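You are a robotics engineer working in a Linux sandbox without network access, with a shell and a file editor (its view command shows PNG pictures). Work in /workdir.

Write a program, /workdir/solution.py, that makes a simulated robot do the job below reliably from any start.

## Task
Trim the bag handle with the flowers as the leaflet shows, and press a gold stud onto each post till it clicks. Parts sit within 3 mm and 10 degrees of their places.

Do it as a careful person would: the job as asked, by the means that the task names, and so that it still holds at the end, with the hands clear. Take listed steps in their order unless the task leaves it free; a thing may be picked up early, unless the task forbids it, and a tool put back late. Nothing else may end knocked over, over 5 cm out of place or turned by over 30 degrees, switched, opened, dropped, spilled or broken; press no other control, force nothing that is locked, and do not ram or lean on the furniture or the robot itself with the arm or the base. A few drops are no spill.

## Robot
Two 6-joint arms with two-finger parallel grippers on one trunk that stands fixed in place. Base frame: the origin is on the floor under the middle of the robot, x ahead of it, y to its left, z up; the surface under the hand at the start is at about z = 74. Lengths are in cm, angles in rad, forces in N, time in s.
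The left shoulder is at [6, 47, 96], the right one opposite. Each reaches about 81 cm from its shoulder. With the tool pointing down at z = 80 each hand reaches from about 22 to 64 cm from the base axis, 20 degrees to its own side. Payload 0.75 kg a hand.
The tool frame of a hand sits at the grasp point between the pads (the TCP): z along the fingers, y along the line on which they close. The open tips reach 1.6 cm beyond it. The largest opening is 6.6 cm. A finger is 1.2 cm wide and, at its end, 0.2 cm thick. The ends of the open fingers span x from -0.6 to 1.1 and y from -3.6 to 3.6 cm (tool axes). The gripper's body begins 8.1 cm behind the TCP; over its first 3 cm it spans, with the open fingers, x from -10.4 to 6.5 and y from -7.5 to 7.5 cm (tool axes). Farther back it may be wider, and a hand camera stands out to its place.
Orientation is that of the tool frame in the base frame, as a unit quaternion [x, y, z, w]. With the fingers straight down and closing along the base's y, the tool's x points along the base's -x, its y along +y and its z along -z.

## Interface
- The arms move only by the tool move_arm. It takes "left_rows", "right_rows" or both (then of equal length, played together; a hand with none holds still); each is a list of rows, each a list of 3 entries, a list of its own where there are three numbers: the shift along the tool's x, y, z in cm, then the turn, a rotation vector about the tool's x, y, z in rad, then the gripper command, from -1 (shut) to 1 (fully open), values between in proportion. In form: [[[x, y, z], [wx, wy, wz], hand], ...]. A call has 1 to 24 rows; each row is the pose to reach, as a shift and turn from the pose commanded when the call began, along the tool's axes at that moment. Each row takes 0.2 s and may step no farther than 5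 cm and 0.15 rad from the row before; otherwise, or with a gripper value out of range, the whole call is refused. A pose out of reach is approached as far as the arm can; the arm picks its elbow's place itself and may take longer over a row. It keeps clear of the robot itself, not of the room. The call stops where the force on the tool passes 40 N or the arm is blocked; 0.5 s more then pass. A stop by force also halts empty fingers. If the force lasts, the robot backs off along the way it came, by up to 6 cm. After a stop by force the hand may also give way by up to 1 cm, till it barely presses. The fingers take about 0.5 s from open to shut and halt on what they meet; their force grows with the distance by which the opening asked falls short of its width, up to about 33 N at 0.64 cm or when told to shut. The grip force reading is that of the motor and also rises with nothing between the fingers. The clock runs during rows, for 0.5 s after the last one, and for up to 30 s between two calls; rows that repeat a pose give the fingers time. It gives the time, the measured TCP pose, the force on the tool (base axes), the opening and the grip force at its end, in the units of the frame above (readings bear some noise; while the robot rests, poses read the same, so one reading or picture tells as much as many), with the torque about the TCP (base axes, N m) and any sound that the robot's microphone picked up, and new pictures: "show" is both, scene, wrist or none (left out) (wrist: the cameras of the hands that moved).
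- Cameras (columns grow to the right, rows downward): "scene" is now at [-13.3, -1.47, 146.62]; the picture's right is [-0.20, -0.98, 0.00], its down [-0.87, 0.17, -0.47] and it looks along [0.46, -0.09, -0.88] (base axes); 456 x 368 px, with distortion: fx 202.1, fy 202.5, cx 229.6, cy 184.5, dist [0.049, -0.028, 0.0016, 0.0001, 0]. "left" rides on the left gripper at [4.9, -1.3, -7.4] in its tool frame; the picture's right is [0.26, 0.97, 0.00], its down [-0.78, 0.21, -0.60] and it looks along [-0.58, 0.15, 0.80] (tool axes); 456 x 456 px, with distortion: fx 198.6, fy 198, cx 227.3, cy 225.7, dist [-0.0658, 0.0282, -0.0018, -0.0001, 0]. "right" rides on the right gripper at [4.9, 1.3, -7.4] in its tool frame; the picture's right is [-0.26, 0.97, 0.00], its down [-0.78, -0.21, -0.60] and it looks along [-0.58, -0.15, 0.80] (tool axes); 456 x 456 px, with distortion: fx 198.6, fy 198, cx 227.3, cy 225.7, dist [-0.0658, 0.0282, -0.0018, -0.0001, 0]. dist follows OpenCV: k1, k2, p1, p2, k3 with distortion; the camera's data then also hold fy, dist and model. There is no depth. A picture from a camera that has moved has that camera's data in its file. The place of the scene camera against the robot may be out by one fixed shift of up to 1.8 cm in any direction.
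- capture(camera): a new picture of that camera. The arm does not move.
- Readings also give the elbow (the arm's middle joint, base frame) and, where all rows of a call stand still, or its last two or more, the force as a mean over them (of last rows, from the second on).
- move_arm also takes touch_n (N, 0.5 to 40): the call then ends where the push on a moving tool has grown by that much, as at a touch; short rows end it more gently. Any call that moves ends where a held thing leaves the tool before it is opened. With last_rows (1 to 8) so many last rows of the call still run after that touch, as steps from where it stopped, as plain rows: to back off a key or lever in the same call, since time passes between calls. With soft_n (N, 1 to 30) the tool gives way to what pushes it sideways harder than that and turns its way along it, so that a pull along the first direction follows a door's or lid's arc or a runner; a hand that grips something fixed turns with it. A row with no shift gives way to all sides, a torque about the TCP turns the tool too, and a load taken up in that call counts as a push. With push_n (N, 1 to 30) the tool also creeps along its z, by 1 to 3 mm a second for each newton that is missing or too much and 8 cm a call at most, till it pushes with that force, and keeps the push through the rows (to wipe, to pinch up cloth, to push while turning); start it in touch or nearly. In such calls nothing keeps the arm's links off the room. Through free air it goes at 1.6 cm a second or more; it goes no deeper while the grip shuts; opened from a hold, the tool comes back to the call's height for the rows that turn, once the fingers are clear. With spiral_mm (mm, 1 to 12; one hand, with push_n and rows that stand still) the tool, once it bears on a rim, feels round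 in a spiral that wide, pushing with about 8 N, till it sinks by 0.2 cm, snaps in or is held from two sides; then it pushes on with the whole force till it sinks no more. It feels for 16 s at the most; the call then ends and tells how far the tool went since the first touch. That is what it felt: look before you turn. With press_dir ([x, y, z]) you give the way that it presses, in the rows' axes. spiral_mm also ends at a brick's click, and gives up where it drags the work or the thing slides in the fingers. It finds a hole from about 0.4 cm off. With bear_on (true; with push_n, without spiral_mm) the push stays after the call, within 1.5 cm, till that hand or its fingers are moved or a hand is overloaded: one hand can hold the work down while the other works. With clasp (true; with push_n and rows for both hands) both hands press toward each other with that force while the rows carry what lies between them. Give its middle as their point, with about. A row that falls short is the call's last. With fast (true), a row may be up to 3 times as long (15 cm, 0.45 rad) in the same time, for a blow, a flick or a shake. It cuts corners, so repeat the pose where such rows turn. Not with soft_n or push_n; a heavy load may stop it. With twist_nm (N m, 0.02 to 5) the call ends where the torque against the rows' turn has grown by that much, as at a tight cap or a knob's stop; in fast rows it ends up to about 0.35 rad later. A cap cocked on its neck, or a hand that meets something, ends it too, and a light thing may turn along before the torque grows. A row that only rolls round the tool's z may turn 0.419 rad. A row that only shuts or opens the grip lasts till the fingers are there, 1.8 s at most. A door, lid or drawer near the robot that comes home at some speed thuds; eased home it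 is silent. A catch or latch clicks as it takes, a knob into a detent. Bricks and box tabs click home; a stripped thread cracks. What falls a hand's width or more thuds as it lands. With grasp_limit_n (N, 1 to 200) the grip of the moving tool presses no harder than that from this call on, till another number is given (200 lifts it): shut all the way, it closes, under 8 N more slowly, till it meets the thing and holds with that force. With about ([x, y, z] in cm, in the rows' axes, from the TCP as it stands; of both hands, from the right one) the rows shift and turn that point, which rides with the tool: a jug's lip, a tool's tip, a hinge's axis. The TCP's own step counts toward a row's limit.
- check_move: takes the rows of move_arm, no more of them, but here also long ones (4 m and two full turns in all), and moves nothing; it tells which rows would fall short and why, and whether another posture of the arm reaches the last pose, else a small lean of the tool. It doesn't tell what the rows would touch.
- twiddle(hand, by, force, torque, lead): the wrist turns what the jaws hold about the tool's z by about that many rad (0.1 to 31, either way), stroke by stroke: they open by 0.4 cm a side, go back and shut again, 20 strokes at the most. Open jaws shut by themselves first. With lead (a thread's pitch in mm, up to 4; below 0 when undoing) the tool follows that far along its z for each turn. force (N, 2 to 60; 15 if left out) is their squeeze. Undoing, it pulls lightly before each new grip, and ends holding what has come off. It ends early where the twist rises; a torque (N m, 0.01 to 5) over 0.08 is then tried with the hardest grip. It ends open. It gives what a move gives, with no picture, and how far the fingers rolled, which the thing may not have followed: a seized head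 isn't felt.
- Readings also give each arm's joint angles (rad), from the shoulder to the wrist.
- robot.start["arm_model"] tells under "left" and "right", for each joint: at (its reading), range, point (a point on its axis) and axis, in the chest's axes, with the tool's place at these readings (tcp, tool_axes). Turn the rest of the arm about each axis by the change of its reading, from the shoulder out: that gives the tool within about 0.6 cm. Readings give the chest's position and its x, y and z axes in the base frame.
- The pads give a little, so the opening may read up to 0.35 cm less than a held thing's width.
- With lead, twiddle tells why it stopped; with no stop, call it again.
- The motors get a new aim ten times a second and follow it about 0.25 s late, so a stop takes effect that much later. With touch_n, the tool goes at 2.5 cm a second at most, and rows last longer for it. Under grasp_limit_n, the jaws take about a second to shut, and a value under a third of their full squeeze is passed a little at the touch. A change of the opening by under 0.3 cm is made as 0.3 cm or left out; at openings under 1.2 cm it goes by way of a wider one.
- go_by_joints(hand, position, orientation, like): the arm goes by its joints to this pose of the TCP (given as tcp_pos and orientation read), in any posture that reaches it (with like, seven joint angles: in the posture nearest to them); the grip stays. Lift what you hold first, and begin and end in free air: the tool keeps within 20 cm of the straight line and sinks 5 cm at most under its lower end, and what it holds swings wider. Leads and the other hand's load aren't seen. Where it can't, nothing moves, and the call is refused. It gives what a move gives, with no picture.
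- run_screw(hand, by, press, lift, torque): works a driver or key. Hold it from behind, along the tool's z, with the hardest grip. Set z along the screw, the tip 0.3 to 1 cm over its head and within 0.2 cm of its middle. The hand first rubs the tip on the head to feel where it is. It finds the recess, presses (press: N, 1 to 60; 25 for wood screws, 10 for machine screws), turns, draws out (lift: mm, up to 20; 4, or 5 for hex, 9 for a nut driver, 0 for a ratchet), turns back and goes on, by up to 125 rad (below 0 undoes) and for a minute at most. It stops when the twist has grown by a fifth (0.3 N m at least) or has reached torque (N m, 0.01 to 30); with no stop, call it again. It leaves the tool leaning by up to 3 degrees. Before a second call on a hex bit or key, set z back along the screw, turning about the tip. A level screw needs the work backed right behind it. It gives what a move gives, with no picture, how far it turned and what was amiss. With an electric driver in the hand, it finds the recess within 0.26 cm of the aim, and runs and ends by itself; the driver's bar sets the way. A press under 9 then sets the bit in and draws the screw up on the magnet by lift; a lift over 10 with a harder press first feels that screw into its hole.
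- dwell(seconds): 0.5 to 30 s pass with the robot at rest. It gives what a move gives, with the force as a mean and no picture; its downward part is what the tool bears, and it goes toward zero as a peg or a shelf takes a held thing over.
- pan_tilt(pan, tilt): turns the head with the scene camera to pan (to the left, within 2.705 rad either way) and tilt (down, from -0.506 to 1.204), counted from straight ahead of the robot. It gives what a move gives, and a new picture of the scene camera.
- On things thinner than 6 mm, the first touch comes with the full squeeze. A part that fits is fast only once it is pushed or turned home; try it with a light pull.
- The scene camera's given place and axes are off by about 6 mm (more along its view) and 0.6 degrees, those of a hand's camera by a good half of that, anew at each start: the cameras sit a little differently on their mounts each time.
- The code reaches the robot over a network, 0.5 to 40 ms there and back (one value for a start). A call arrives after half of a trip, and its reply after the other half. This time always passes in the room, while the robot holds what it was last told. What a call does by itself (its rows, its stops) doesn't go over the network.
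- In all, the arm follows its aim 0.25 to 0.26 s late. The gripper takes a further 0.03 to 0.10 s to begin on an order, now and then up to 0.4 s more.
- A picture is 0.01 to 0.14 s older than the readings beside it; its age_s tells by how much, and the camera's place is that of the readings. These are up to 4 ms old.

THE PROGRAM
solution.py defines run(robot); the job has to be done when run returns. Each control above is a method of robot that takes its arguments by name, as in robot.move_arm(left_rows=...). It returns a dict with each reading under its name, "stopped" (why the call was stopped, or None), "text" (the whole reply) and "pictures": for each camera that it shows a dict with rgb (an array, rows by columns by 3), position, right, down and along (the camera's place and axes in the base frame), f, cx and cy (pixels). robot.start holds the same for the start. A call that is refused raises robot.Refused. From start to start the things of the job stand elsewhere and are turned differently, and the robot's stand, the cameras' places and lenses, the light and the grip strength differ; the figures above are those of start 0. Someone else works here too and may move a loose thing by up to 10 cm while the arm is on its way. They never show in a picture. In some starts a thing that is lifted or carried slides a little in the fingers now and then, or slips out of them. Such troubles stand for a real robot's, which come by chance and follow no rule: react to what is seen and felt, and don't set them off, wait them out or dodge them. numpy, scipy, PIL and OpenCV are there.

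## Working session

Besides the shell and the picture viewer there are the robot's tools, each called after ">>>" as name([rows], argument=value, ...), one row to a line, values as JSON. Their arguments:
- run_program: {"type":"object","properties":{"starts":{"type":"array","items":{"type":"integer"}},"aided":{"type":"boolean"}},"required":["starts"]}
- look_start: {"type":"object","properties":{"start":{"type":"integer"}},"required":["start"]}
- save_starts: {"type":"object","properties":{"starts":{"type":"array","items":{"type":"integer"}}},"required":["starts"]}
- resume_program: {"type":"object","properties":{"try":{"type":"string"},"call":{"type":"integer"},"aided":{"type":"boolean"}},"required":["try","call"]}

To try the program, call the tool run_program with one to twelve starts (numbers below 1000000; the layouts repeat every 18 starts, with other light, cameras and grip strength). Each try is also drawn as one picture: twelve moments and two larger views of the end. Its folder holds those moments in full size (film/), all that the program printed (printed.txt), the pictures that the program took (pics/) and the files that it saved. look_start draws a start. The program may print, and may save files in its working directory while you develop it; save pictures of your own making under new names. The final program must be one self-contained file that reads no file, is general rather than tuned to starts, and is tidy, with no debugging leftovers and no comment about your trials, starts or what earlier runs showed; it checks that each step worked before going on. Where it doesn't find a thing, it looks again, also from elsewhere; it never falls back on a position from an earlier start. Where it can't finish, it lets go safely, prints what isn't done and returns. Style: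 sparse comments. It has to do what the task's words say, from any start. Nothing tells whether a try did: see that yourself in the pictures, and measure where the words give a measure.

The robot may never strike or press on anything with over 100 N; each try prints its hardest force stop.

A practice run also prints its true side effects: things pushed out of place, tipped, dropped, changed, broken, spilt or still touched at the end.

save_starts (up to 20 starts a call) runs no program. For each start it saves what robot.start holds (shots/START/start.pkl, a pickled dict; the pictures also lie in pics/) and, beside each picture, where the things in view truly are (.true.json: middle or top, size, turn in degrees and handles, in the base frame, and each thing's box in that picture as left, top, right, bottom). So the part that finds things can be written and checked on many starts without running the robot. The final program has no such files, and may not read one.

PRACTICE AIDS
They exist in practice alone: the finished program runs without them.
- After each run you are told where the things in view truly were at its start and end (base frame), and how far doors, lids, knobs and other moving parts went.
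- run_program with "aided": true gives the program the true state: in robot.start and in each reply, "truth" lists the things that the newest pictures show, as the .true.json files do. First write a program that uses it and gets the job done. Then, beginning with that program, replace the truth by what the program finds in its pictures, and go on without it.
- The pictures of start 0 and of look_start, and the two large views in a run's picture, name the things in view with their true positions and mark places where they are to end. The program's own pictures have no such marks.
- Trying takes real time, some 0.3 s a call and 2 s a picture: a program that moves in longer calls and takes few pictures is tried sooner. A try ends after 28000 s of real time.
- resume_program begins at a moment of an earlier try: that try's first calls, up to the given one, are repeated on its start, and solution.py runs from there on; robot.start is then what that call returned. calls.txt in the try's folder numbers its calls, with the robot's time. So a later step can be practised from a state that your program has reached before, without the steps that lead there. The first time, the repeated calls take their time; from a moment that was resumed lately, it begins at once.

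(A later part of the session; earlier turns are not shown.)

```bash
cd /workdir && cat src/c_model.py src/d_arm.py
```

```text
# ---------------------------------------------------------------- shapes

def ring(radius, height, count=24):
    turn = np.linspace(0, 2 * np.pi, count, endpoint=False)
    return np.stack([radius * np.cos(turn), radius * np.sin(turn), 0 * turn + height], 1)


def flower_shape(petals, middle, length, width, egg, slope, height, thick):
    x, y, _ = ring(1, 0, 32).T
    rim = np.stack([length * x, width * y * (1 + egg * x), 0 * x], 1)
    petal = np.vstack([rim + thick / 2 * UP, rim - thick / 2 * UP]) @ rot([0, -slope, 0]).T + (middle, 0, height)
    parts = [petal @ rot(2 * np.pi * k / petals * UP).T for k in range(petals)]
    return np.array(parts + [np.vstack([ring(0.95, 0, 32), ring(0.95, 0.25, 32)])])


class Form:
    """A kind of part in one way of lying. The origin is under its middle; x runs along a petal or toward a lying stud's dome."""

    def __init__(self, shape, count, turn=(0, 0, 0)):
        self.shape = shape @ rot(turn).T
        self.shape -= (0.6 * (count == 1), 0, self.shape[..., 2].min())
        self.count, self.turns = count, turns_of(count)
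        self.radius, self.height = norm(self.shape[..., :2]).max(), self.shape[..., 2].max()


LARGE = Form(flower_shape(6, 1.667, 0.85, 0.927, 0.18, 0.298, 0.40, 0.153), 6)
SMALL = Form(flower_shape(5, 1.26, 0.512, 0.565, 0.15, 0.438, 0.32, 0.125), 5)
STUD = Form(np.vstack([ring(0.73, 0)] + [ring(0.73 * np.cos(a), 1.03 + 0.37 * np.sin(a)) for a in np.linspace(0, 1.5, 7)])[None], 24)
LARGE_OVER, SMALL_OVER, STUD_OVER = (Form(form.shape, form.count, (np.pi, 0, 0)) for form in (LARGE, SMALL, STUD))
STUD_LYING = Form(STUD.shape, 1, (0, np.pi / 2, 0))
PEG_FORM, POST_FORM = (Form(np.vstack([ring(radius, 0), ring(radius, 1.4)])[None], 24) for radius in (0.7, 0.2))
FORMS = {'large': (LARGE, LARGE_OVER), 'small': (SMALL, SMALL_OVER), 'stud': (STUD, STUD_LYING, STUD_OVER)}

# The handle's origin is the foot of the middle post; its x runs from the ring to the red tab.
POST_PITCH, POST_HEIGHT, STRAP_SIDE = 5.6, 1.4, 1.8
STITCH_ROW, STITCH_PITCH, STITCH_HALF = 1.4, 0.5, 28
JIG_END, JIG_SIDE, JIG_TOP, JIG_FOOT = 20.45, 3.77, -0.51, -1.32

# The full opening, and the outlines of the open fingertips in the tool frame with y toward the camera's side.
OPEN = 6.6
FINGERS = np.array([[(1.80, 4.70, -2.11), (0.96, 3.3, 1.6), (-0.06, 3.3, 1.6), (-0.55, 3.39, -0.58)],
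                    [(1.71, -4.17, -1.51), (0.96, -3.3, 1.6), (-0.06, -3.3, 1.6), (-0.55, -3.34, -0.52)]])


def post_pose(index):
    return frame(((index - 2) * POST_PITCH, 0, 0))


# ---------------------------------------------------------------- fitting shapes to a picture

NUDGE = 1e-4
NUDGES = [twist(NUDGE * e) for e in np.eye(6)]


class Piece:
    """Something that is seen as part of a fit, with some play about its expected pose."""

    def __init__(self, measure, guess=None, play=(1e-4,) * 6):
        self.measure = measure
        self.pose = self.guess = np.eye(4) if guess is None else guess
        self.play = np.array(play, float)
        self.hits = self.share = self.match = 0


class Fit:
    """The pose of a group of pieces, from distances along picture normals."""

    def __init__(self, view, guess, sigma, pieces, reaches):
        self.view, self.pieces = view, pieces
        self.pose = self.guess = inv(view.pose) @ guess
        self.prior = 1 / np.concatenate([sigma] + [p.play for p in pieces]) ** 2
        for reach in reaches:
            self.refine(reach)
        self.place = view.pose @ self.pose
        self.hits = sum(piece.hits for piece in pieces)

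    def pixels(self, pose, points):
        return self.view.project(apply(pose, points))

    def refine(self, reach):
        data, slopes = [], []
        for k, piece in enumerate(self.pieces):
            whole = self.pose @ piece.pose
            points, normals, found, weight = piece.measure(self.view, whole, reach)
            start = self.pixels(whole, points)
            moved = [self.pose @ n @ piece.pose for n in NUDGES] + [whole @ n for n in NUDGES]
            block = np.stack([np.sum((self.pixels(m, points) - start) * normals, 1) / NUDGE for m in moved], 1)
            slope = np.zeros((len(points), len(self.prior)))
            slope[:, :6], slope[:, 6 * k + 6:6 * k + 12] = block[:, :6], block[:, 6:]
            slopes.append(slope)
            data.append((points, normals, np.sum(start * normals, 1) + found, weight * self.view.inside(start)))
        slopes, weights = np.vstack(slopes), np.concatenate([d[3] for d in data])
        spread = max(reach / 2.5, 0.6)
        for _ in range(4):
            misses = [target - np.sum(self.pixels(self.pose @ p.pose, points) * normals, 1)
                      for p, (points, normals, target, _) in zip(self.pieces, data)]
            miss = np.concatenate(misses)
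            trust = weights / (1 + (miss / spread) ** 2) ** 2 / max(spread, 1.0) ** 2
            away = np.concatenate([untwist(inv(b.guess) @ b.pose) for b in [self] + self.pieces])
            info = slopes.T @ (slopes * trust[:, None]) + np.diag(self.prior)
            step = np.linalg.solve(info, slopes.T @ (trust * miss) - self.prior * away).reshape(-1, 6)
            for body, six in zip([self] + self.pieces, step):
                body.pose = body.pose @ twist(six)
        for piece, left, d in zip(self.pieces, misses, data):
            piece.hits = int(np.sum((d[3] > 0.15) & (abs(left) < 1.0)))
            piece.share = piece.hits / max(len(left), 1)
            piece.match = np.sum(ramp(d[3], 0, 0.3) * np.exp(-(left / 0.8) ** 2)) / max(len(left), 1)


def silhouette(parts, colour):
    def measure(view, pose, reach):
        points, normals = (outline if len(parts) > 1 else even_outline)(view, pose, parts)
        return (points, normals) + view.edges(view.project(apply(pose, points)), normals, reach, colour)
    return measure


def crosswise(view, pose, points, along):
    """Unit picture normals of lines that run through the points."""
    tangent = view.project(apply(pose, points + 0.01 * along)) - view.project(apply(pose, points))
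    return np.stack([tangent[:, 1], -tangent[:, 0]], 1) / (norm(tangent)[:, None] + 1e-9)


def jig_edges(view, pose, reach):
    eye = inv(pose)[:3, 3]
    corners = np.array([(-1, -1, 0), (1, -1, 0), (1, 1, 0), (-1, 1, 0)]) * (JIG_END, JIG_SIDE, 0)
    points, normals = [], []
    for a, b in zip(corners, np.roll(corners, -1, 0)):
        along = (b - a) / norm(b - a)
        out = np.cross(along, UP)
        line = a + np.arange(0.5, norm(b - a), 0.7)[:, None] * along
        line += UP * (JIG_FOOT if (eye - a) @ out > 0 else JIG_TOP)
        normal = crosswise(view, pose, line, along)
        inward = view.project(apply(pose, line * (0.99, 0.95, 1) + 0.1 * UP * (line[0, 2] < JIG_TOP))) - view.project(apply(pose, line))
        points.append(line)
        normals.append(normal * -np.sign(np.sum(inward * normal, 1))[:, None])
    points, normals = np.vstack(points), np.vstack(normals)
    found, weight = view.edges(view.project(apply(pose, points)), normals, reach, 'wood', 'table')
    return points, normals, found, 0.3 * weight * (apply(pose, points)[:, 2] > 1)


def stitches(view, pose, reach):
    """The two rows of white stitches: their offset across the strap and, close to the fit, along it."""
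    x_axis, y_axis = np.eye(3)[:2]
    centres = np.array([(k * STITCH_PITCH, side * STITCH_ROW, 0)
                        for side in (-1, 1) for k in range(-STITCH_HALF, STITCH_HALF + 1)])
    centres = centres[(apply(pose, centres)[:, 2] > 1) & view.inside(view.project(apply(pose, centres)), 8)]
    start = view.project(apply(pose, centres))
    across, along = crosswise(view, pose, centres, x_axis), crosswise(view, pose, centres, y_axis)
    inward = view.project(apply(pose, centres * (1, 0.9, 1))) - start
    scale = np.sum(inward * across, 1) / (0.1 * STITCH_ROW)
    across, scale = across * np.sign(scale)[:, None], abs(scale) + 1e-6
    inward = inward / (0.1 * STITCH_ROW * scale[:, None])
    period = (view.project(apply(pose, centres + 0.01 * x_axis)) - start) * (STITCH_PITCH / 0.01)

    wing = np.clip(np.round(0.2 * scale / 0.5), 4, 10).astype(int)
    count = int(2 * min(reach, 8))
    offsets = 0.5 * np.arange(-count - 14, count + 15)
    phase = np.arange(-8, 8) / 8 + 1 / 16
    taper = np.cos(np.pi * phase / 2) ** 2
    rgb = view.sample((start[:, None, None] + offsets[:, None, None] * inward[:, None, None]
                       + phase[:, None] * period[:, None, None]).reshape(len(centres), len(offsets) * 16, 2))
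    rgb = rgb.reshape(len(centres), len(offsets), 16, 3)
    pale = rgb[..., 2] + 0.5 * rgb[..., 1]
    profile = pale @ taper / taper.sum()
    leather = view.like('leather', rgb) @ taper / taper.sum()
    rows, at = np.arange(len(centres))[:, None], np.arange(14, len(offsets) - 14)
    inner, outer = at + wing[:, None], at - wing[:, None]
    ridge = (profile[:, at] - np.maximum(profile[rows, inner], profile[rows, outer])) / (profile[rows, inner] + 20)
    ridge *= ramp(leather[rows, inner + 2], 0.6, 0.9)
    best = at[np.argmax(ridge, axis=1)][:, None]
    weight = ramp(ridge.max(1, initial=0), 0.1, 0.4)
    near = best + np.arange(-3, 4)
    mass = np.maximum(profile[rows, near] - np.maximum(profile[rows, near[:, :1]], profile[rows, near[:, -1:]]), 0) + 1e-6
    shift = np.sum(mass * offsets[near], 1) / mass.sum(1)

    line = pale[rows, near[:, 2:5]].mean(1)
    wave = (line - (line @ taper / taper.sum())[:, None]) @ (taper * np.exp(2j * np.pi * phase)) / taper.sum()
    slide = np.angle(wave) / (2 * np.pi) * np.sum(period * along, 1)
    crisp = ramp(abs(wave) / (line.mean(1) + 20), 0.04, 0.12) * ramp(norm(period), 3, 5) * (reach < 3)
    return (np.vstack([centres, centres]), np.vstack([across, along]), np.r_[shift, slide],
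            2 * np.r_[weight, weight * crisp])


def finger_edges(view, pose, reach):
    points, normals = [], []
    for corners in FINGERS * (1, np.sign(inv(pose)[1, 3]), 1):
        middle = view.project(apply(pose, corners.mean(0)))
        for a, b in zip(corners, corners[1:]):
            along = (b - a) / norm(b - a)
            line = a + np.arange(0.2, norm(b - a) - 0.15, 0.15)[:, None] * along
            normal = crosswise(view, pose, line, along)
            points.append(line)
            normals.append(normal * np.sign((view.project(apply(pose, line)) - middle) @ normal[0])[:, None])
    points, normals = np.vstack(points), np.vstack(normals)
    return (points, normals) + view.edges(view.project(apply(pose, points)), normals, reach, 'black')


def bare_post(view, pose, reach):
    """Where along the strap a post stands, from its yellow against the leather."""
    x_axis = np.eye(3)[0]
    points = np.array([0.45, 0.6, 0.75, 0.9, 1.05])[:, None] * UP
    start = view.project(apply(pose, points))
    sideways = view.project(apply(pose, points + 0.01 * x_axis)) - start
    normals = crosswise(view, pose, points, UP)
    scale = np.sum(sideways * normals, 1) / 0.01
    offsets = 0.05 * np.arange(-46, 47)
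    rgb = view.sample(view.project(apply(pose, points[:, None] + offsets[:, None] * x_axis)))
    shine = cv2.blur(view.like('brass', rgb).astype(np.float32), (7, 1))
    leather = cv2.blur(view.like('leather', rgb).astype(np.float32), (7, 1))
    score = shine[:, 12:-12] * np.minimum(leather[:, :-24], leather[:, 24:])
    score *= abs(offsets[12:-12] * scale[:, None]) < reach + 4
    near = abs(np.arange(score.shape[1]) - score.argmax(1)[:, None]) <= 6
    shift = (score * near) @ offsets[12:-12] / (np.sum(score * near, 1) + 1e-6)
    return points, normals, shift * scale, ramp(score.max(1), 0.15, 0.5) * (1 if reach > 2 else 0.2)


# ---------------------------------------------------------------- arms

JOINTS = [0, 1, 3, 4, 5, 6]
STIFFNESS = 100 * np.array([300, 300, 300, 150, 150, 150.0])
FLANGE = np.array([[0, 0, 1], [0, 1, 0], [-1, 0, 0.0]])
TOOL_DOWN = frame(axes=np.diag([-1.0, 1.0, -1.0]))
CRUISE = 81.5


class Snag(Exception):
    """A step went wrong and may be tried again."""


class Trouble(Exception):
    """The job cannot go on."""


def leaning(tilt):
    """A tool that points down, leans toward +x by the tilt and closes along y."""
    return frame(axes=rot([0, -tilt, 0])) @ TOOL_DOWN


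def blend(start, goal, share):
    spin = rotvec(start[:3, :3].T @ goal[:3, :3])
    return frame(start[:3, 3] + share * (goal - start)[:3, 3], start[:3, :3] @ rot(share * spin))


class Arm:
    def __init__(self, robot, side):
        self.robot, self.side = robot, side
        model = robot.start['arm_model'][side]
        points = np.array(model['point'])[JOINTS]
        chest = frame(robot.start['chest position'], np.array(robot.start['chest axes']).T)
        self.base = chest @ frame(points[1])
        self.links = norm(np.diff([points[1], points[2], points[4], model['tcp']], axis=0))
        self.outward = np.sign(points[1, 1])
        self.signs = np.array([-self.outward, 1, 1, -self.outward, 1, -self.outward])
        self.grip, self.trim = 1.0, np.zeros(6)
        self.clicked = False
        self.note(robot.start)
        offset = (self.angles - np.array(model['at'])[JOINTS]) * (0, 1, 1, 0, 1, 0)
        self.limits = np.array(model['range'])[JOINTS].T + offset
        self.lead = np.mean(self.slack(self.pose), axis=0)
        self.table = table_colour(robot.start['pictures'][side]['rgb'].astype(float))
        self.mount = np.eye(4)
        view = self.view()
        fingers = Piece(finger_edges)
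        fit = Fit(view, self.pose, [0.35, 0.3, 0.45] + [0.005] * 3, [fingers], [24, 16, 10, 6, 4, 3, 2, 2])
        self.mount = inv(view.pose) @ self.pose @ inv(fit.pose)

    def forward(self, angles):
        upper = Rotation.from_euler('ZY', angles[:2]).as_matrix()
        fore = upper @ rot([0, angles[2], 0])
        hand = fore @ Rotation.from_euler('XYX', angles[3:]).as_matrix()
        return self.base @ frame(self.links @ [upper[:, 0], fore[:, 0], hand[:, 0]], hand @ FLANGE)

    def postures(self, poses):
        """Joint angles for an array of tool poses; the elbow is straight where they are out of reach."""
        upper, fore, hand = self.links
        local = inv(self.base) @ poses
        wrist = local[:, :3, 3] - hand * local[:, :3, 2]
        bend = np.arccos(np.clip((norm(wrist) ** 2 - upper ** 2 - fore ** 2) / (2 * upper * fore), -1, 1))
        pan = np.arctan2(wrist[:, 1], wrist[:, 0])
        dip = -np.arcsin(wrist[:, 2] / norm(wrist)) - np.arctan2(fore * np.sin(bend), upper + fore * np.cos(bend))
        forearm = Rotation.from_euler('ZY', np.stack([pan, dip + bend], 1))
        turns = (forearm.inv() * Rotation.from_matrix(local[:, :3, :3] @ FLANGE.T)).as_euler('XYX')
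        return np.column_stack([pan, dip, bend, turns])

    def solve(self, pose, near):
        angles = self.postures(pose[None])[0]
        if near[4] < 0 if abs(near[4]) > 0.2 else abs(wrap(angles[3] - near[3])) > np.pi / 2:
            angles[3:] = wrap(angles[3:] * (1, -1, 1) + (np.pi, 0, np.pi))
        return angles

    def note(self, reply):
        self.reply = reply
        self.pose = frame(reply[self.side + '_tcp_pos'], Rotation.from_quat(reply[self.side + '_orientation']).as_matrix())
        self.clicked |= any(sound in reply.get('text', '').partition('heard')[2] for sound in ('snap', 'click'))
        self.opening = reply[self.side + '_opening']
        self.angles = self.solve(self.pose, np.array(reply[self.side + '_joint angles'])[JOINTS] * self.signs)

    def view(self):
        picture = (self.reply.get('pictures') or {}).get(self.side)
        if picture is None:
            picture = self.robot.capture(camera=self.side)['pictures'][self.side]
        view = View(picture, self.table)
        view.pose, view.arm = view.pose @ self.mount, self
        return view

    def send(self, commands, grip=None, **options):
        """Plays commanded joint angles as rows."""
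        self.grip = self.grip if grip is None else grip
        origin = inv(self.forward(self.angles + self.lead))
        rows = [untwist(origin @ self.forward(command)).tolist() for command in commands]
        rows = [[row[:3], row[3:], float(self.grip)] for row in rows]
        try:
            self.note(self.robot.move_arm(**{self.side + '_rows': rows}, **options))
        except self.robot.Refused as refusal:
            self.resync()
            raise Snag(str(refusal))
        self.lead = commands[-1] - self.angles
        if self.reply['stopped'] or 'out of reach' in self.reply['text']:
            self.resync()
            raise Snag('the %s arm was stopped' % self.side)

    def slack(self, pose):
        """The least and the most by which the commands lead the joints, from weight and friction."""
        lever = norm((pose - self.base)[:2, 3])
        sag = np.array([0, 8 - 0.52 * lever, -6.5, 0, 0, 0]) / 1000 + self.trim
        stick = np.array([2.7, 0.28 * lever - 3, 5, 2.5, 3, 1]) / 1000
        return sag - stick, sag + stick

    def route(self, start, goal, shift):
        """Poses along a straight line that turn the way the joints would."""
        first, last = self.postures(np.array([start, goal]))
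        axes = Rotation.from_matrix([self.forward(angles)[:3, :3] for angles in np.linspace(first, last, 13)])
        turn = 12 * (axes[:-1].inv() * axes[1:]).magnitude().max()
        count = int(max(norm((goal - start)[:3, 3]) / shift, turn / 0.09)) + 1
        return [frame(start[:3, 3] + share * (goal - start)[:3, 3], self.forward(first + share * (last - first))[:3, :3])
                for share in np.arange(1, count) / count] + [goal]

    def reaches(self, pose):
        angles = self.postures(pose[None])[0]
        return angles[2] > 0.12 and np.all(angles > self.limits[0]) and np.all(angles < self.limits[1])

    def move(self, *goals, opening=None, shift=2.5, free=True, **options):
        """Goes along straight lines through the goals, easing out and leading each joint by its slack."""
        poses = [self.pose]
        for goal in goals:
            if not self.reaches(goal):
                raise Snag('a pose is out of reach')
            poses += self.route(poses[-1], goal, shift)
        poses[-1:] = [blend(poses[-2], poses[-1], share) for share in (0.55, 0.85, 0.97, 1.0)]
        angles, lead, commands = self.angles, self.lead, []
        for pose in poses[1:]:
            after = self.solve(pose, angles)
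            lead = np.clip(lead + np.clip(10 * (after - angles), -0.025, 0.025), *self.slack(pose))
            angles = after
            commands.append(angles + lead)
        grip = None if opening is None else 2 * opening / OPEN - 1
        while commands:
            now, commands = commands[:24], commands[24:]
            self.send(now, grip, **({**options, 'show': 'none'} if commands else options))
        if free and norm((self.pose - poses[-1])[:3, 3]) < 2:
            self.trim = np.clip(self.trim + 0.4 * (angles - self.angles), -0.02, 0.02)

    def resync(self):
        """Makes the commanded pose a known one again."""
        command = self.angles + np.mean(self.slack(self.pose), axis=0)
        goal = self.forward(command)
        try:
            self.note(self.robot.go_by_joints(hand=self.side, position=goal[:3, 3].tolist(),
                                              orientation=Rotation.from_matrix(goal[:3, :3]).as_quat().tolist(),
                                              like=list(self.reply[self.side + '_joint angles'])))
            self.lead = command - self.angles
        except self.robot.Refused:
            self.lead = np.zeros(6)

    def fingers(self, opening, **options):
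        self.send([self.angles + self.lead] * 3, 2 * opening / OPEN - 1, **options)

    def rise(self):
        if self.pose[2, 3] < CRUISE - 0.5:
            self.move(raised(self.pose, CRUISE - self.pose[2, 3]), shift=1.2, free=False)

    def park(self):
        rest = frame((30, 38 * self.outward, 104)) @ TOOL_DOWN
        if norm((self.pose - rest)[:3, 3]) > 3:
            self.rise()
            self.move(rest, opening=OPEN)

    def press(self, contact, force):
        """Goes to a pose, pushes straight down there with the force and eases off."""
        angles = self.solve(contact, self.angles)
        slopes = [(self.forward(angles + NUDGE * e) - contact)[2, 3] / NUDGE for e in np.eye(6)]
        loaded = -force * np.array(slopes) / STIFFNESS
        start, rest = self.angles + self.lead, angles + self.lead
        self.send([(start + rest) / 2, rest] + [rest + share * loaded for share in (0.25, 0.55, 0.85, 1, 1, 0.6, 0.2, 0)])
```

```bash
cd /workdir && cat src/e_find.py src/f_plan.py
```

```text
# ---------------------------------------------------------------- finding things

TABLE, PEG, STRAP = 74.0, 75.4, 75.35
SEAT = {'large': 0.0, 'small': 0.3, 'stud': 0.8}
CELL = 0.2
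GRID = np.stack(np.meshgrid(np.arange(15, 85, CELL), np.arange(-55, 65, CELL), [0.0], indexing='ij'), -1)[:, :, 0]


def seen_at(view, points):
    return view.project(apply(inv(view.pose), points))


def from_above(view, height):
    """The picture laid onto a level plane; black where it doesn't show that plane."""
    points = apply(inv(view.pose), GRID + height * UP)
    return view.sample(view.project(points)) * (points[..., 2:] > 0.45 * norm(points)[..., None])


def disc(outer, inner=-1.0):
    span = CELL * np.arange(-int(outer / CELL), int(outer / CELL) + 1)
    radius = np.hypot(span, span[:, None])
    mask = (radius <= outer) & (radius > inner)
    return (mask / mask.sum()).astype(np.float32)


def around(values, kernel):
    return cv2.filter2D(values.astype(np.float32), -1, kernel)


def local_median(tones, size):
    return cv2.medianBlur(np.clip(100 * tones + 200, 0, 255).astype(np.uint8), size) / 100 - 2


def peaks(score, least, apart):
    score, found = score.copy(), []
    while score.max() > least and len(found) < 16:
        at = np.unravel_index(score.argmax(), score.shape)
        found.append((float(score[at]), GRID[at]))
        score[norm(GRID - GRID[at]) < apart] = 0
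    return found


def find_handle(view):
    """The handle's pose from the long brown jig and the red tab at one end of it."""
    rgb = from_above(view, STRAP - 0.5)
    red, blue, _, light = view.tones(rgb)
    for vivid in (1.0, 0.8, 0.65, 1.2, 0.5):
        brown = ((red > 0.22 * vivid) & (red - blue > 0.6 * vivid) & (light > -1.6)).astype(np.uint8)
        brown = cv2.morphologyEx(cv2.morphologyEx(brown, cv2.MORPH_CLOSE, np.ones((7, 7))), cv2.MORPH_OPEN, np.ones((23, 23)))
        count, labels = cv2.connectedComponents(brown)
        for k in range(1, count):
            corners = cv2.boxPoints(cv2.minAreaRect(GRID[labels == k][:, :2].astype(np.float32)))
            width, length = sorted(np.diff(corners[:3], axis=0), key=norm)
            if abs(norm(length) - 2 * JIG_END) < 4 and abs(norm(width) - 2 * JIG_SIDE) < 4:
                poses = [level(np.r_[corners.mean(0), STRAP], np.arctan2(*way[::-1])) for way in (length, -length)]
                tab = np.linspace((15.5, 0, 0), (18, 0, 0), 10)
                return max(poses, key=lambda pose: view.tones(view.sample(seen_at(view, apply(pose, tab))))[0].mean())
    return None


def find_back(view, handle):
    """For each column of the grid, the x at which the free table ends behind the jig."""
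    taken = view.like('table', from_above(view, TABLE)) < 0.3
    jig = apply(inv(handle), GRID)
    taken &= (GRID[..., 0] > handle[0, 3]) & ((abs(jig[..., 0]) > JIG_END + 1.5) | (abs(jig[..., 1]) > JIG_SIDE + 0.8))
    taken = cv2.morphologyEx(taken.astype(np.uint8), cv2.MORPH_OPEN, np.ones((25, 15)))
    return np.where(taken.any(0), GRID[taken.argmax(0), 0, 0], GRID[-1, 0, 0])


def find_spots(view):
    """Clear places on the table, those with most room first."""
    clear = cv2.medianBlur((view.like('table', from_above(view, TABLE)) > 0.5).astype(np.uint8), 3)
    room = CELL * cv2.distanceTransform(np.pad(clear, 1), cv2.DIST_L2, 5)[1:-1, 1:-1]
    score = np.minimum(room, 6.5) - norm(GRID - (40, 0, 0)) / 12
    return [p + TABLE * UP for _, p in peaks(score * (room > 3.5), 0.5, 5)]


def is_clear(view, spot, part):
    """Whether the table is bare round a spot, as far as the fingers and the part they hold let it be seen."""
    pixels = seen_at(view, spot + np.vstack([ring(r, 0.5, 36) for r in np.arange(0.4, part.form.radius + 1.5, 0.4)]))
    hull = cv2.convexHull(seen_at(view, apply(part.pose, part.form.shape.reshape(-1, 3))).astype(np.float32))
    shown = view.inside(pixels) & [cv2.pointPolygonTest(hull, tuple(pixel), True) < -6 for pixel in pixels]
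    rgb = view.sample(pixels)
    return np.sum(shown & (view.like('table', rgb) < 0.2) & (view.like('black', rgb) < 0.1)) < 5


def find_flowers(view, radius, colour, foot):
    """Scores and places of patches of the colour that are as large as the flower."""
    like = view.like(colour, from_above(view, foot + 0.45))
    score = around(like, disc(0.8 * radius)) - around(like, disc(radius + 1.0, radius + 0.3))
    return [(s, p + foot * UP) for s, p in peaks(score, 0.25, 3)]


def find_studs(view, handle, foot, on_wood):
    """Scores and places of small golden spots on the table and, if asked, of glinting deep yellow ones on wood."""
    rgb = from_above(view, foot + 0.7)
    red, blue, _, light = view.tones(rgb)
    beside = (abs(apply(inv(handle), GRID))[..., :2] - (JIG_END, JIG_SIDE)).max(-1)
    lit = ramp(light, -1.8, -1.3)
    gold = lit * ramp(red - blue, 0.0, 0.55) * ramp(blue, -0.1, -0.3) * ramp(red, 0.6, 0.4) * (beside > (0 if on_wood else 1))
    table = around(view.like('table', rgb), disc(1.9, 1.2))
    score = (around(gold, disc(0.6)) - around(gold, disc(1.9, 1.2))) * ramp(table, 0.3, 0.6)
    if on_wood:
        ground, jig = local_median(blue, 21), (beside < 1) & (lit > 0.5) & (blue < -0.3) & (abs(red - 0.4) < 0.3)
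        ground[beside < 1] = np.median(blue[jig]) if jig.any() else 0
        deeper = lit * ramp(red, 0.8, 0.6) * ramp(ground - blue, 0.1, 0.35)
        glint = around(ramp(light - local_median(light, 9), 0.1, 0.4) * ramp(blue, 0.05, -0.15), disc(0.7))
        score = np.maximum(score, 0.5 * (around(deeper, disc(0.7)) - around(deeper, disc(1.9, 1.2))) * ramp(glint, 0, 0.1))
    return [(s, p + foot * UP) for s, p in peaks(score, 0.15, 1.7)]


def with_petal(view, form, colour, pose):
    """The pose turned about its own axis to where the flower shows a petal."""
    rise = 0.65 * np.array([0.7, 0.8, 0.9, 1.0])
    rims = np.array([ring(z / 0.65 * form.radius, z if form in (LARGE, SMALL) else form.height - z, 120) for z in rise])
    like = view.like(colour, view.sample(seen_at(view, apply(pose, rims)))).sum(0)
    return pose @ level((0, 0, 0), np.angle(like @ np.exp(2j * np.pi * form.count * np.arange(120) / 120)) / form.count)


def fit_part(view, form, colour, guess, sigma, reaches):
    piece = Piece(silhouette(form.shape, colour))
    fit = Fit(view, guess, sigma, [piece], reaches)
    fit.form, fit.share, fit.match = form, piece.share, piece.match
    return fit


def fit_loose(view, form, colour, pose, slant):
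    """Fits a part near a pose; a flower's turn is looked for, and it may slant by so much more."""
    if colour == 'gold':
        return fit_part(view, form, colour, pose, [0.7, 0.7, 0.7, 1e-4, 1e-4, 0.03 if form is STUD_LYING else 1e-4], (10, 6, 4, 3, 2, 2))
    return fit_part(view, form, colour, with_petal(view, form, colour, pose), [1, 1, 1, slant, slant, 0.15], (8, 8, 6, 4, 3, 2, 2))


def fits_fallen(view, kind, colour, point):
    """Fits for all the ways in which a part may lie."""
    fits = []
    for form in FORMS[kind]:
        stances = turns_of(16) if form is STUD_LYING else [np.eye(4)]
        fits += [fit_loose(view, form, colour, frame(point) @ stance, 0.1) for stance in stances]
        for way in ring(0.45, 0, 6) if kind != 'stud' else ():
            fits.append(fit_loose(view, form, colour, frame(point, rot(way)), 0.2))
    return fits


def is_swung(fit, colour, tool):
    """Whether a held flower is hardly seen where it was, or far better when swung about the closing line."""
    if not 0.12 < fit.share < 0.33:
        return fit.share <= 0.12
    start, pivot = fit.view.pose @ fit.guess, frame(0.5 * UP)
    swings = [start @ pivot @ frame(axes=rot(angle * tool[:3, 1])) @ inv(pivot) for angle in (-0.45, -0.25, 0.25, 0.45)]
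    return max(fit_part(fit.view, fit.form, colour, pose, [0.15] * 3 + [0.08] * 3, (8, 6, 4, 3, 2, 2)).share for pose in swings) > 1.5 * fit.share


def is_sound(fit):
    """Whether a fit is good and at a likely height; a stud also has to glint."""
    if not TABLE - 1.5 < fit.place[2, 3] < PEG + 2.5:
        return False
    if fit.form not in FORMS['stud']:
        return fit.share > 0.5
    inside = apply(fit.place, np.vstack([ring(radius, 0.75, 12) for radius in (0.1, 0.3, 0.5)]))
    return fit.match > 0.5 and fit.view.tones(fit.view.sample(seen_at(fit.view, inside)))[3].std() > 0.04


def shows_stud(view, post):
    """Whether a gold dome stands over a post and mottles the plain heart of the small flower."""
    eye = apply(inv(post), view.pose[:3, 3])
    heart = np.vstack([ring(radius, 0.55, 36)[np.r_[5:13, 24:32]] for radius in (0.5, 0.6, 0.7)])
    heart = view.sample(seen_at(view, apply(post @ level((0, 0, 0), np.arctan2(-eye[1], -eye[0])), heart)))
    dome = view.sample(seen_at(view, apply(post, np.vstack([ring(0.2, 2.25, 12), ring(0.5, 2.1, 12)]))))
    plain = np.median(heart, axis=0)
    return np.percentile(norm(heart - plain), 60) > 0.07 * norm(plain) and view.like('gold', dome).mean() > 0.7


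def fit_handle(view, guess, index, stacks, sigma, reaches):
    """Fits jig, stitches, posts and the flowers on them; the guess and the result are the foot of one post."""
    back = inv(post_pose(index))
    pieces = [Piece(jig_edges, back, (0.1, 0.1, 0.02, 0.002, 0.001, 0.004)), Piece(stitches, back)]
    for k, stack in enumerate(stacks):
        if not stack:
            pieces.append(Piece(bare_post, back @ post_pose(k)))
        for part in stack[:2]:
            pieces.append(Piece(silhouette(part.form.shape, part.colour), back @ post_pose(k) @ level(SEAT[part.kind] * UP, part.turn),
                                (0.04, 0.04, 0.04, 0.03, 0.03, 0.08)))
    return Fit(view, guess, sigma, pieces, reaches)


# ---------------------------------------------------------------- choosing arm and grip

PAD = np.array([(1.45, 0, -0.55), (0.96, 0, 1.6), (-0.06, 0, 1.6), (-0.55, 0, -0.55)])
BODY = np.array([(x, y, -8.1) for x, half in ((-10.4, 4), (-3, 7.5), (3, 7.5), (6.5, 3)) for y in (-half, 0, half)])
LEAFLET_LEAN = 0.45
TRUNK_X = 24.6
LOW_TILTS, HIGH_TILTS = (-0.45, -0.3, -0.15, 0.0, 0.1, 0.2, 0.3, 0.4, 0.5), (0.56, 0.62, 0.68, 0.74, 0.8, 0.86)
TILTS = LOW_TILTS + HIGH_TILTS


def holding(tilts, low, high, places=(np.eye(4),)):
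    """Tool poses with the lowest tip at one height and the middle of the pads over a place at another."""
    tools = []
    for tilt in tilts:
        pad = apply(leaning(tilt), PAD)
        lift = low - pad[:, 2].min()
        pad[:, 2] += lift
        cuts = [a[0] + (b[0] - a[0]) * (high - a[2]) / (b[2] - a[2])
                for a, b in zip(pad, pad[1:]) if (a[2] - high) * (b[2] - high) < 0]
        tools += [place @ frame((-np.mean(cuts), 0, lift)) @ leaning(tilt) for place in places]
    return tools


def tipped(form, tool, roll):
    """A held part's pose over a spot when the hand has rolled about its closing line and come down as far as it may."""
    turn = frame(axes=rot(-roll * tool[:3, 1]))
    points = np.vstack([apply(turn, form.shape.reshape(-1, 3)), apply(turn @ tool, PAD), apply(turn @ tool, BODY) - 1.3 * UP])
    return frame(-apply(turn, form.height / 2 * UP) * (1, 1, 0) - (points[:, 2].min() - 0.3) * UP) @ turn


class Holds:
    """Tool poses on a part, the width that they meet, the opening to come with, and the roll that turns the part over."""

    def __init__(self, form, width, opening, tools, roll=0.0):
        self.form, self.width, self.opening, self.tools = form, width, opening, np.array(tools)
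        self.tilts = -np.arcsin(self.tools[:, 2, 0])
        self.rolls = -roll * np.sign(self.tilts)
        self.tips = np.array([tipped(form, tool, turn) if roll else np.eye(4) for tool, turn in zip(self.tools, self.rolls)])


# A large flower is held in two notches; a small one by a notch and a petal or, from far aslant, by two petals.
NOTCH = [level((0, 0, 0), k * np.pi / 10) for k in (-1, 1, 9, 11)]
PETALS = [level((0.42, 0, 0), turn) for turn in (0, np.pi)]
HOLDS = {holds.form: holds for holds in (
    Holds(LARGE, 4.52, 6.0, holding(TILTS, 0.15, 0.55)),
    Holds(SMALL, 3.14, 4.7, holding(LOW_TILTS, 0.15, 0.5, NOTCH[:2]) + holding(HIGH_TILTS, 0.1, 0.5, PETALS)),
    Holds(STUD, 1.36, 3.0, holding(TILTS, 0.35, 0.5)),
    Holds(LARGE_OVER, 4.52, 6.0, holding(LOW_TILTS, 0.0, 0.3)),
    Holds(SMALL_OVER, 3.14, 4.7, holding(LOW_TILTS, 0.0, 0.2, NOTCH[:2])),
    Holds(STUD_OVER, 1.36, 3.0, holding(TILTS, 0.5, 0.9)),
    Holds(STUD_LYING, 1.36, 3.0, holding(TILTS, 0.25, 0.75, turns_of(2))))}
FLIPS = {holds.form: holds for holds in (
    Holds(LARGE_OVER, 4.52, 6.0, holding([-0.45], 0.0, 0.3), 1.75),
    Holds(SMALL_OVER, 3.14, 4.7, holding([-0.45], 0.0, 0.2, NOTCH[:2]), 1.75),
    Holds(STUD_OVER, 1.36, 3.0, holding([-0.5, 0.8], 0.5, 0.9), 1.3),
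    Holds(STUD_LYING, 1.36, 3.0, holding([-0.55], 0.25, 0.75) + holding([0.8], 0.25, 0.75, turns_of(2)[1:]), 1.4))}
ON_TOP = Holds(SMALL, 3.14, 4.2, holding(LOW_TILTS, 0.38, 0.55, NOTCH[:2]) + holding(HIGH_TILTS, 0.34, 0.55, PETALS))


def riding(poses, points):
    return np.einsum('...ij,kj->...ki', poses[..., :3, :3], points) + poses[..., None, :3, 3]


def worst(*terms):
    """A soft maximum."""
    return sum(np.maximum(term, 0) ** 6 for term in terms) ** (1 / 6)


class Room:
    """What the hands have to keep clear of."""

    def __init__(self, handle, back):
        self.handle, self.back = handle, back

    def strain(self, arm, poses, reserve=0.0):
        """How awkward each tool pose is; from 1 on it is not to be used."""
        joints = []
        for lift in (0, 5):
            angles = arm.postures(raised(poses, lift).reshape(-1, 4, 4))
            spare = np.minimum(angles - arm.limits[0], arm.limits[1] - angles).min(1) - reserve
            joints.append([(0.9 - angles[:, 2]) / 0.65, (0.25 - spare) / 0.25, abs(angles[:, 3]) / 1.7,
                           (0.75 - angles[:, 4]) / 0.5, abs(angles[:, 5]) / 2.3])
        body = riding(poses, BODY)
        foot = np.interp(body[..., 1], GRID[0, :, 1], self.back)
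        leaflet = foot + LEAFLET_LEAN * (body[..., 2] - TABLE) - body[..., 0]
        trunk = riding(poses, [(0, 0, -8)])[..., 0, :]
        trunk = trunk[..., 0] + 0.3 * np.maximum(trunk[..., 2] - 88, 0) - TRUNK_X
        terms = [*np.max(joints, axis=0).reshape((-1,) + trunk.shape), (5 - leaflet.min(-1)) / 3.5, (5 - trunk) / 4.3,
                 (TABLE + 5 - body[..., 2].min(-1)) / 4]
        return worst(*terms) + 3 * np.maximum(np.max(terms, axis=0) - 1, 0)

    def gaps(self, points, others):
        x, y, z = np.moveaxis(apply(inv(self.handle), points), -1, 0)
        gaps = [np.maximum(abs(x) - JIG_END, np.maximum(abs(y) - side, z - top))
                for side, top in ((JIG_SIDE, JIG_TOP), (STRAP_SIDE, -0.2))]
        gaps += [np.maximum(norm((points - part.pose[:3, 3])[..., :2]) - part.form.radius,
                            points[..., 2] - part.pose[2, 3] - part.form.height) for part in others]
        return np.min(gaps, axis=(0, -1))

    def crowding(self, poses, opening, others, floor=0.0):
        """How near the open fingertips and the gripper's body come to other things; from 0.9 on they touch."""
        tips = riding(poses, [(x, side * (opening / 2 + y), z) for side in (-1, 1)
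                              for x, y, z in ((-0.06, 0.1, 1.6), (0.96, 0.1, 1.6), (-0.3, 0.4, 0.5), (1.2, 0.4, 0.5))])
        gaps = np.minimum(self.gaps(tips, others), tips[..., 2].min(-1) - floor + 0.4) / 0.5
        gaps = np.minimum(gaps, self.gaps(riding(poses, BODY), others) / 1.2)
        return 0.9 - np.maximum(gaps, 0) + 0.15 * np.maximum(-gaps, 0)


class Grip:
    """The easiest way for a hand to take a part from a pose to one of the goals, unlike the grips that failed."""

    def __init__(self, room, arm, holds, start, goals, others=(), failed=()):
        tools = (start @ holds.form.turns)[:, None] @ holds.tools
        floor = apply(start, holds.form.shape)[..., 2].min()
        take = worst(room.strain(arm, tools), room.crowding(tools, holds.opening, others, floor))
        for tool in failed:
            take += 0.25 * ramp(abs(tools[..., :3, 1] @ tool[:3, 1]), 0.9, 0.97)
        ends = goals[:, None] @ holds.tips @ holds.tools
        put = room.strain(arm, ends)
        if goals[0, 2, 3] == TABLE:
            put = worst(put, room.crowding(ends, holds.opening, others))
        if holds.rolls.any():
            put = worst(put, room.strain(arm, raised(goals[:, None] @ holds.tools, 4)))
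        strains = worst(take.min(0), put.min(0)) + 0.1 * abs(holds.tilts - 0.3)
        best = strains.argmin()
        turn = holds.form.turns[take[:, best].argmin()]
        self.arm, self.holds, self.strain, self.roll = arm, holds, strains[best], holds.rolls[best]
        self.tool, self.goal = turn @ holds.tools[best], goals[put[:, best].argmin()] @ inv(turn)
        self.part, self.taken, self.seat, self.tries = None, None, None, 0


def easiest(grips):
    return min(grips, key=lambda grip: grip.strain)
```

```bash
cd /workdir && sed -n 1,320p src/g_job.py
```

```text
# ---------------------------------------------------------------- the job

# The leaflet's colours, from the ring to the red tab.
COLOURS = {'large': ('pink', 'blue', 'white', 'purple', 'yellow'), 'small': ('white', 'yellow', 'red', 'pink', 'blue')}
RELEASE = {'large': 0.3, 'small': 0.8, 'stud': 0.85}
# How far beyond its true place the outline of a held part puts it, in a level line of sight.
OVERSHOOT = {'large': 0.11, 'small': 0.12, 'stud': -0.22}
DITHER = [(0, 0, 0), (0, 0, 0), (0, 0.15, 0), (0, -0.15, 0), (0.15, 0, 0), (-0.15, 0, 0)]
WIGGLE = [(r * np.cos(40 * r), r * np.sin(40 * r), 1.05) for r in np.linspace(0.08, 0.35, 16)] + [(0, 0, 0.9)]
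CARRY = 78.2
TRIES = 30
FORCES = (34, 37, 40, 44)
STUD_TOP = 2.25
WORKPLACE_RIGHT = 45
SWEEP = [(x, y, TABLE) for x in (30, 44, 58) for y in (-32, -11, 10, 31, 52)]
ACROSS = [(0, y, 0) for y in (0, -1.4, 1.4)]
WIDE = [(x, y, 0) for x in (0, -2, 2) for y in (0, -2, 2)]
FAR, NEAR = (40, 30, 20, 12, 8, 8, 5, 3, 2, 2, 2), (8, 6, 4, 3, 2, 2)


class Thing:
    def __init__(self, form, pose):
        self.form, self.pose = form, pose

    def is_near(self, other, distance):
        return other.pose is not None and norm((other.pose - self.pose)[:2, 3]) < distance


class Part(Thing):
    def __init__(self, kind, colour, pose=None):
        super().__init__(FORMS[kind][0], pose)
        self.kind, self.colour = kind, colour
        self.seated = self.lost = self.may_be_over = False
        self.failed, self.votes, self.turn = [], 0, 0.0

    def settle(self, fit):
        """Takes the one of a fit's like poses that is nearest to what it had."""
        poses = fit.place @ fit.form.turns
        self.form, self.pose = fit.form, poses[np.argmax(poses[:, :3, 0] @ self.pose[:3, 0])]

    def __str__(self):
        return 'a gold stud' if self.kind == 'stud' else 'the %s %s flower' % (self.kind, self.colour)


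class Job:
    def __init__(self, robot):
        self.robot = robot
        self.arms = [Arm(robot, 'left'), Arm(robot, 'right')]
        self.flowers = [Part(kind, colour) for kind in COLOURS for colour in COLOURS[kind]]
        self.studs, self.spots, self.fixtures = [], [], []
        self.stacks = [[] for _ in range(5)]
        self.posts, self.room = {}, None
        self.shift = np.zeros(3)
        self.grip, self.shaken = None, False

    # ---- looking

    def use(self, arm):
        for other in self.arms:
            if other is not arm:
                other.park()

    def overview(self, pan=0.0):
        self.use(None)
        picture = self.robot.pan_tilt(pan=pan, tilt=0.93)['pictures']['scene']
        view = View(picture, table_colour(picture['rgb'].astype(float)))
        view.pose[:3, 3] += self.shift
        return view

    def look(self, point, arms, distance, tilts=(0.1, 0.3, 0.5, 0.7), unlike=None):
        """A hand camera's picture of a point, from the easiest pose and from another side than an earlier one."""
        poses = np.vstack([frame(point) @ turns_of(12) @ leaning(tilt) @ frame((0, 0, -distance)) for tilt in tilts])
        alike = 0 if unlike is None else poses[:, :3, 1] @ unlike.arm.pose[:3, 1]
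        strains = [worst(self.room.strain(arm, poses), 0.95 * ramp(alike, 0.2, 0.9)) for arm in arms]
        arm, strain = min(zip(arms, strains), key=lambda pair: pair[1].min())
        if strain.min() > 1.1:
            return None
        self.use(arm)
        arm.rise()
        arm.move(poses[strain.argmin()], opening=None if self.grip else OPEN, show='wrist')
        return arm.view()

    def survey(self):
        for arm in self.arms:
            arm.park()
            arm.resync()
        for pan in (0.0, 0.25, -0.25):
            view = self.overview(pan)
            handle = find_handle(view)
            if handle is not None:
                break
        else:
            raise Trouble('the handle was not found')
        self.room = Room(handle, find_back(view, handle))
        for arm in self.arms[::-1]:
            self.study_handle(arm)
        self.shift = np.mean([(posts[2] - handle)[:3, 3] for posts in self.posts.values()], axis=0) * (1, 1, 0)
        view.pose[:3, 3] += self.shift
        handle = frame(self.shift) @ handle
        self.room = Room(handle, find_back(view, handle))
        self.spots = find_spots(view)
        self.studs = [Part('stud', 'gold', frame(point)) for point in self.candidates(view, Part('stud', 'gold'))[:5]]
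        for group in (self.flowers[:5], self.flowers[5:]):
            found = [points[0] for points in (self.candidates(view, part) for part in group) if points]
            for part in group if found else ():
                part.pose = frame(np.median(found, axis=0))
                part.pose = frame((self.candidates(view, part, 14) + [part.pose[:3, 3]])[0])
        self.fixtures = [Thing(POST_FORM, handle @ post_pose(k)) for k in range(5)]

    def study_handle(self, arm):
        self.posts[arm] = posts = [self.room.handle @ post_pose(k) for k in range(5)]
        for index in sorted(range(5), key=lambda k: norm((posts[k] - arm.base)[:3, 3]))[:3]:
            view = self.look(posts[index][:3, 3], [arm], 14)
            if view is not None and self.sight_handle(view, index, WIDE):
                self.posts[arm] = [posts[index] @ inv(post_pose(index)) @ post_pose(k) for k in range(5)]
                return
        raise Trouble('the %s hand does not see the handle' % arm.side)

    def sight_handle(self, view, index, offsets=()):
        """Corrects where the arm has a post; with offsets, from several rough guesses."""
        guess = self.posts[view.arm][index]
        fits = [fit_handle(view, guess @ frame(offset), index, self.stacks, [1, 1, 1, 0.04, 0.04, 0.04], FAR) for offset in offsets]
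        fits = fits or [fit_handle(view, guess, index, self.stacks, [0.2, 0.2, 0.2, 0.01, 0.01, 0.01], NEAR)]
        fit = max(fits, key=lambda fit: fit.hits)
        if fit.hits < (70 if offsets is WIDE else 40 if offsets else 25):
            return False
        self.posts[view.arm][index] = fit.place
        return True

    def sight_post(self, view, index, first):
        if not self.sight_handle(view, index, ACROSS if first else ()):
            self.study_handle(view.arm)
            raise Snag('the handle is lost from sight')
        return self.posts[view.arm][index]

    def watch(self, index, unlike=None):
        """A picture of a post, by a hand that is there already or else from the easiest pose."""
        for arm in self.arms:
            post = self.posts[arm][index]
            if norm((arm.pose - post)[:3, 3]) < 4:
                arm.move(raised(arm.pose, 3), shift=1, free=False, show='wrist')
                view = arm.view()
                break
        else:
            view = self.look(post[:3, 3], self.arms, 8, (0.1, 0.3, 0.5, 0.7, 0.85), unlike)
        if view is None:
            raise Snag('post %d cannot be looked at' % (index + 1))
        self.sight_post(view, index, True)
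        return view

    def is_on_post(self, view, part, index):
        """Whether the picture shows a part on the post; notes how it is turned."""
        form = FORMS[part.kind][0]
        seat = raised(self.posts[view.arm][index], SEAT[part.kind])
        if form is STUD:
            fit = fit_part(view, form, 'gold', raised(seat, 0.1), [0.1, 0.1, 0.1, 1e-4, 1e-4, 1e-4], NEAR[2:])
            seen = fit.share > 0.15 and shows_stud(view, self.posts[view.arm][index])
        else:
            fit = fit_part(view, form, part.colour, with_petal(view, form, part.colour, seat), [0.15, 0.15, 0.4, 0.05, 0.05, 0.15], NEAR)
            seen = fit.share > 0.35
        miss = untwist(inv(seat) @ fit.place)
        if not seen or norm(miss[:2]) > 0.3 or abs(miss[2]) > 0.3:
            return False
        part.form, part.pose, part.turn = form, fit.place, wrap(miss[5], 2 * np.pi / form.count)
        return True

    def others(self, part):
        return [other for other in self.flowers + self.studs + self.fixtures if other.pose is not None and not part.is_near(other, 0.9)]

    def candidates(self, view, part, within=np.inf):
        """Places at which the picture may show the part, the likeliest first."""
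        if part.kind == 'stud':
            found = find_studs(view, self.room.handle, TABLE if part.pose is None else part.pose[2, 3], part.pose is not None)
        else:
            found = find_flowers(view, part.form.radius, part.colour, PEG if part.pose is None else part.pose[2, 3])
        known = [(other.pose[:3, 3], other.form.radius + 0.5) for other in self.flowers + self.studs
                 if other is not part and other.colour == part.colour and other.pose is not None and (other.seated or other.kind == 'large')]
        if part.kind == 'stud':
            known += [(other.pose[:3, 3], other.form.radius) for other in self.flowers if other.seated and other.colour == 'yellow']
        if part.colour == 'red':
            known.append((apply(self.room.handle, (17, 0, 0)), 3))
        ranked = []
        for score, point in found:
            away = 0 if part.pose is None else norm((point - part.pose[:3, 3])[:2])
            behind = point[0] > min(np.interp(point[1], GRID[0, :, 1], self.room.back), 74)
            beside = point[1] < self.room.handle[1, 3] - WORKPLACE_RIGHT
            if away < within and not behind and not beside and all(norm((point - place)[:2]) > radius for place, radius in known):
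                ranked.append((away / 20 - score, len(ranked), point))
        return [point for _, _, point in sorted(ranked)]

    def sight(self, view, part, within):
        """Finds a part in a hand camera's picture, notes its pose and gives the match; for a lost one, pictures vote on how it lies."""
        for point in self.candidates(view, part, within)[:4] + ([] if part.lost else [part.pose[:3, 3]]):
            if part.lost:
                fits = fits_fallen(view, part.kind, part.colour, point)
            else:
                fits = [fit_loose(view, part.form, part.colour, frame(point, part.pose[:3, :3]), 0.05)]
            bias = {STUD: 0.03, STUD_OVER: 0 if part.may_be_over else -0.4}
            scores = np.array([fit.match + 0.3 * fit.place[2, 2] + bias.get(fit.form, 0) for fit in fits])
            if is_sound(fits[scores.argmax()]):
                if part.lost:
                    part.votes = scores = part.votes + scores
                part.settle(fits[scores.argmax()])
                return fits[scores.argmax()].match
        return 0

    def places(self, part):
        """Where to look for a part: where it last was, where the head sees the like, and all over the table."""
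        last = self.room.handle[:3, 3] if part.pose is None else part.pose[:3, 3]
        if part.pose is not None:
            yield last
        view = self.overview()
        self.spots = find_spots(view)
        yield from self.candidates(view, part)[:3]
        yield from sorted(SWEEP, key=lambda point: norm(point - last))

    def search(self, part):
        """Finds a lost part, and sees from near and aslant how it lies."""
        part.lost = True
        for point in self.places(part):
            part.pose, part.votes = frame((point[0], point[1], TABLE + 0.5)), 0
            view = self.look(part.pose[:3, 3], self.arms, 14)
            match = 0 if view is None else self.sight(view, part, 20)
            if match:
                view, seen, part.votes = None, [], 0
                for _ in range(2 if part.kind == 'stud' else 1):
                    view = self.look(part.pose[:3, 3], self.arms, 5, (0.45, 0.6, 0.75), view)
                    seen += [] if view is None else [self.sight(view, part, 2.5)]
                if any(seen) or not seen or part.kind != 'stud' and match > 0.65:
                    part.lost = False
                    return
        raise Trouble('%s was not found' % part)

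    # ---- choosing

    def holds(self, part):
        on_top = part.form is SMALL and any(part.is_near(other, 2.5) for other in self.flowers[:5])
        return ON_TOP if on_top else HOLDS[part.form]

    def clear_spots(self, others):
        return [frame(spot) for spot in self.spots
                if all(norm((other.pose[:3, 3] - spot)[:2]) > other.form.radius + 4 for other in others)]

    def onward(self, part, start, index, arms, others=(), failed=()):
        """The easiest grip that takes a part straight to its post or, if it lies wrong, turns it over."""
        grips = []
        for arm in arms:
            if part.form in FLIPS:
                grips += [Grip(self.room, arm, FLIPS[part.form], start, spot @ turns_of(24), others, failed)
                          for spot in self.clear_spots(self.others(part))[:4]]
            else:
                seat = raised(self.posts[arm][index], SEAT[part.kind])
                holds = self.holds(part) if start is part.pose else HOLDS[part.form]
                grips.append(Grip(self.room, arm, holds, start, seat @ part.form.turns, others, failed))
                grips[-1].seat = inv(seat) @ grips[-1].goal
        if not grips:
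            raise Trouble('there is no room to turn %s over' % part)
        return easiest(grips)

    def choose(self, part, index, arms):
        """A grip that gets the part on or, where that is too awkward, to a clear spot on the way."""
        others = self.others(part)
        best = self.onward(part, part.pose, index, arms, others, part.failed)
        least = best.strain - 0.12
        for spot in self.clear_spots(others)[:5] if best.strain > 0.8 else ():
            for goals in spot @ (turns_of(8)[:, None] if part.form is STUD_LYING else turns_of(24)[None]):
                for arm in arms:
                    first = Grip(self.room, arm, self.holds(part), part.pose, goals, others, part.failed)
                    if first.strain < least:
                        strain = worst(first.strain, self.onward(part, first.goal, index, self.arms).strain)
                        if strain < least:
                            best, least = first, strain - 0.05
        return best

    # ---- handling

    def home_in(self, arm, goal, aim, heights, tolerance):
        """Comes down over a goal that is measured anew in each picture; it does not bear down on what it meets."""
        for step, height in enumerate(heights + heights[-1:] * 3):
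            last, trim = step >= len(heights) - 1, arm.trim
            arm.move(raised(goal, height), show='wrist')
            short = arm.pose[2, 3] - goal[2, 3] - height
            if short > 0.2 and (last or height < 1):
                arm.trim = trim
            if step and short > 0.5:
                raise Snag('something is in the way')
            goal = aim(arm.view(), step == 0)
            miss = (arm.pose - raised(goal, height))[:3, 3]
            if last and norm(miss[:2]) < tolerance and abs(miss[2]) < 0.15:
                break
        if short > 0.2:
            arm.move(raised(arm.pose, 0.1), free=False)

    def approach(self, part, index):
        """Brings the best hand near enough to see a part and its neighbours; gives the grip for it."""
        if part.lost or part.pose is None:
            self.search(part)
        grip = self.choose(part, index, self.arms)
        arm, before = grip.arm, Thing(part.form, part.pose)
        stands = np.array([raised(part.pose @ grip.tool @ frame((0, 0, -back)), up) for back, up in ((10, 0), (6, 4), (4, 7))])
        self.use(arm)
        arm.rise()
        part.failed.append(part.pose @ grip.tool)
        arm.move(stands[np.argmin(self.room.strain(arm, stands) + (0, 0.15, 0.3))], opening=OPEN, show='wrist')
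        part.failed.pop()
        view = arm.view()
        if not self.sight(view, part, 14) or not part.is_near(before, 3):
            part.lost = True
            raise Snag('%s has moved' % part)
        for other in self.flowers + self.studs:
            if other is not part and part.is_near(other, 8) and not (other.seated or other.lost or other.kind == part.kind == 'stud'):
                self.sight(view, other, 4)
        return self.choose(part, index, [arm])

    def take(self, part, index):
        def aim(view, first):
            turn = [1e-4, 1e-4, 0.1 if part.form is STUD_LYING else 1e-4] if part.kind == 'stud' else [0.04, 0.04, 0.1]
            fit = fit_part(view, part.form, part.colour, part.pose, [0.7 if first else 0.3] * 3 + turn, (16, 12) * first + NEAR)
```

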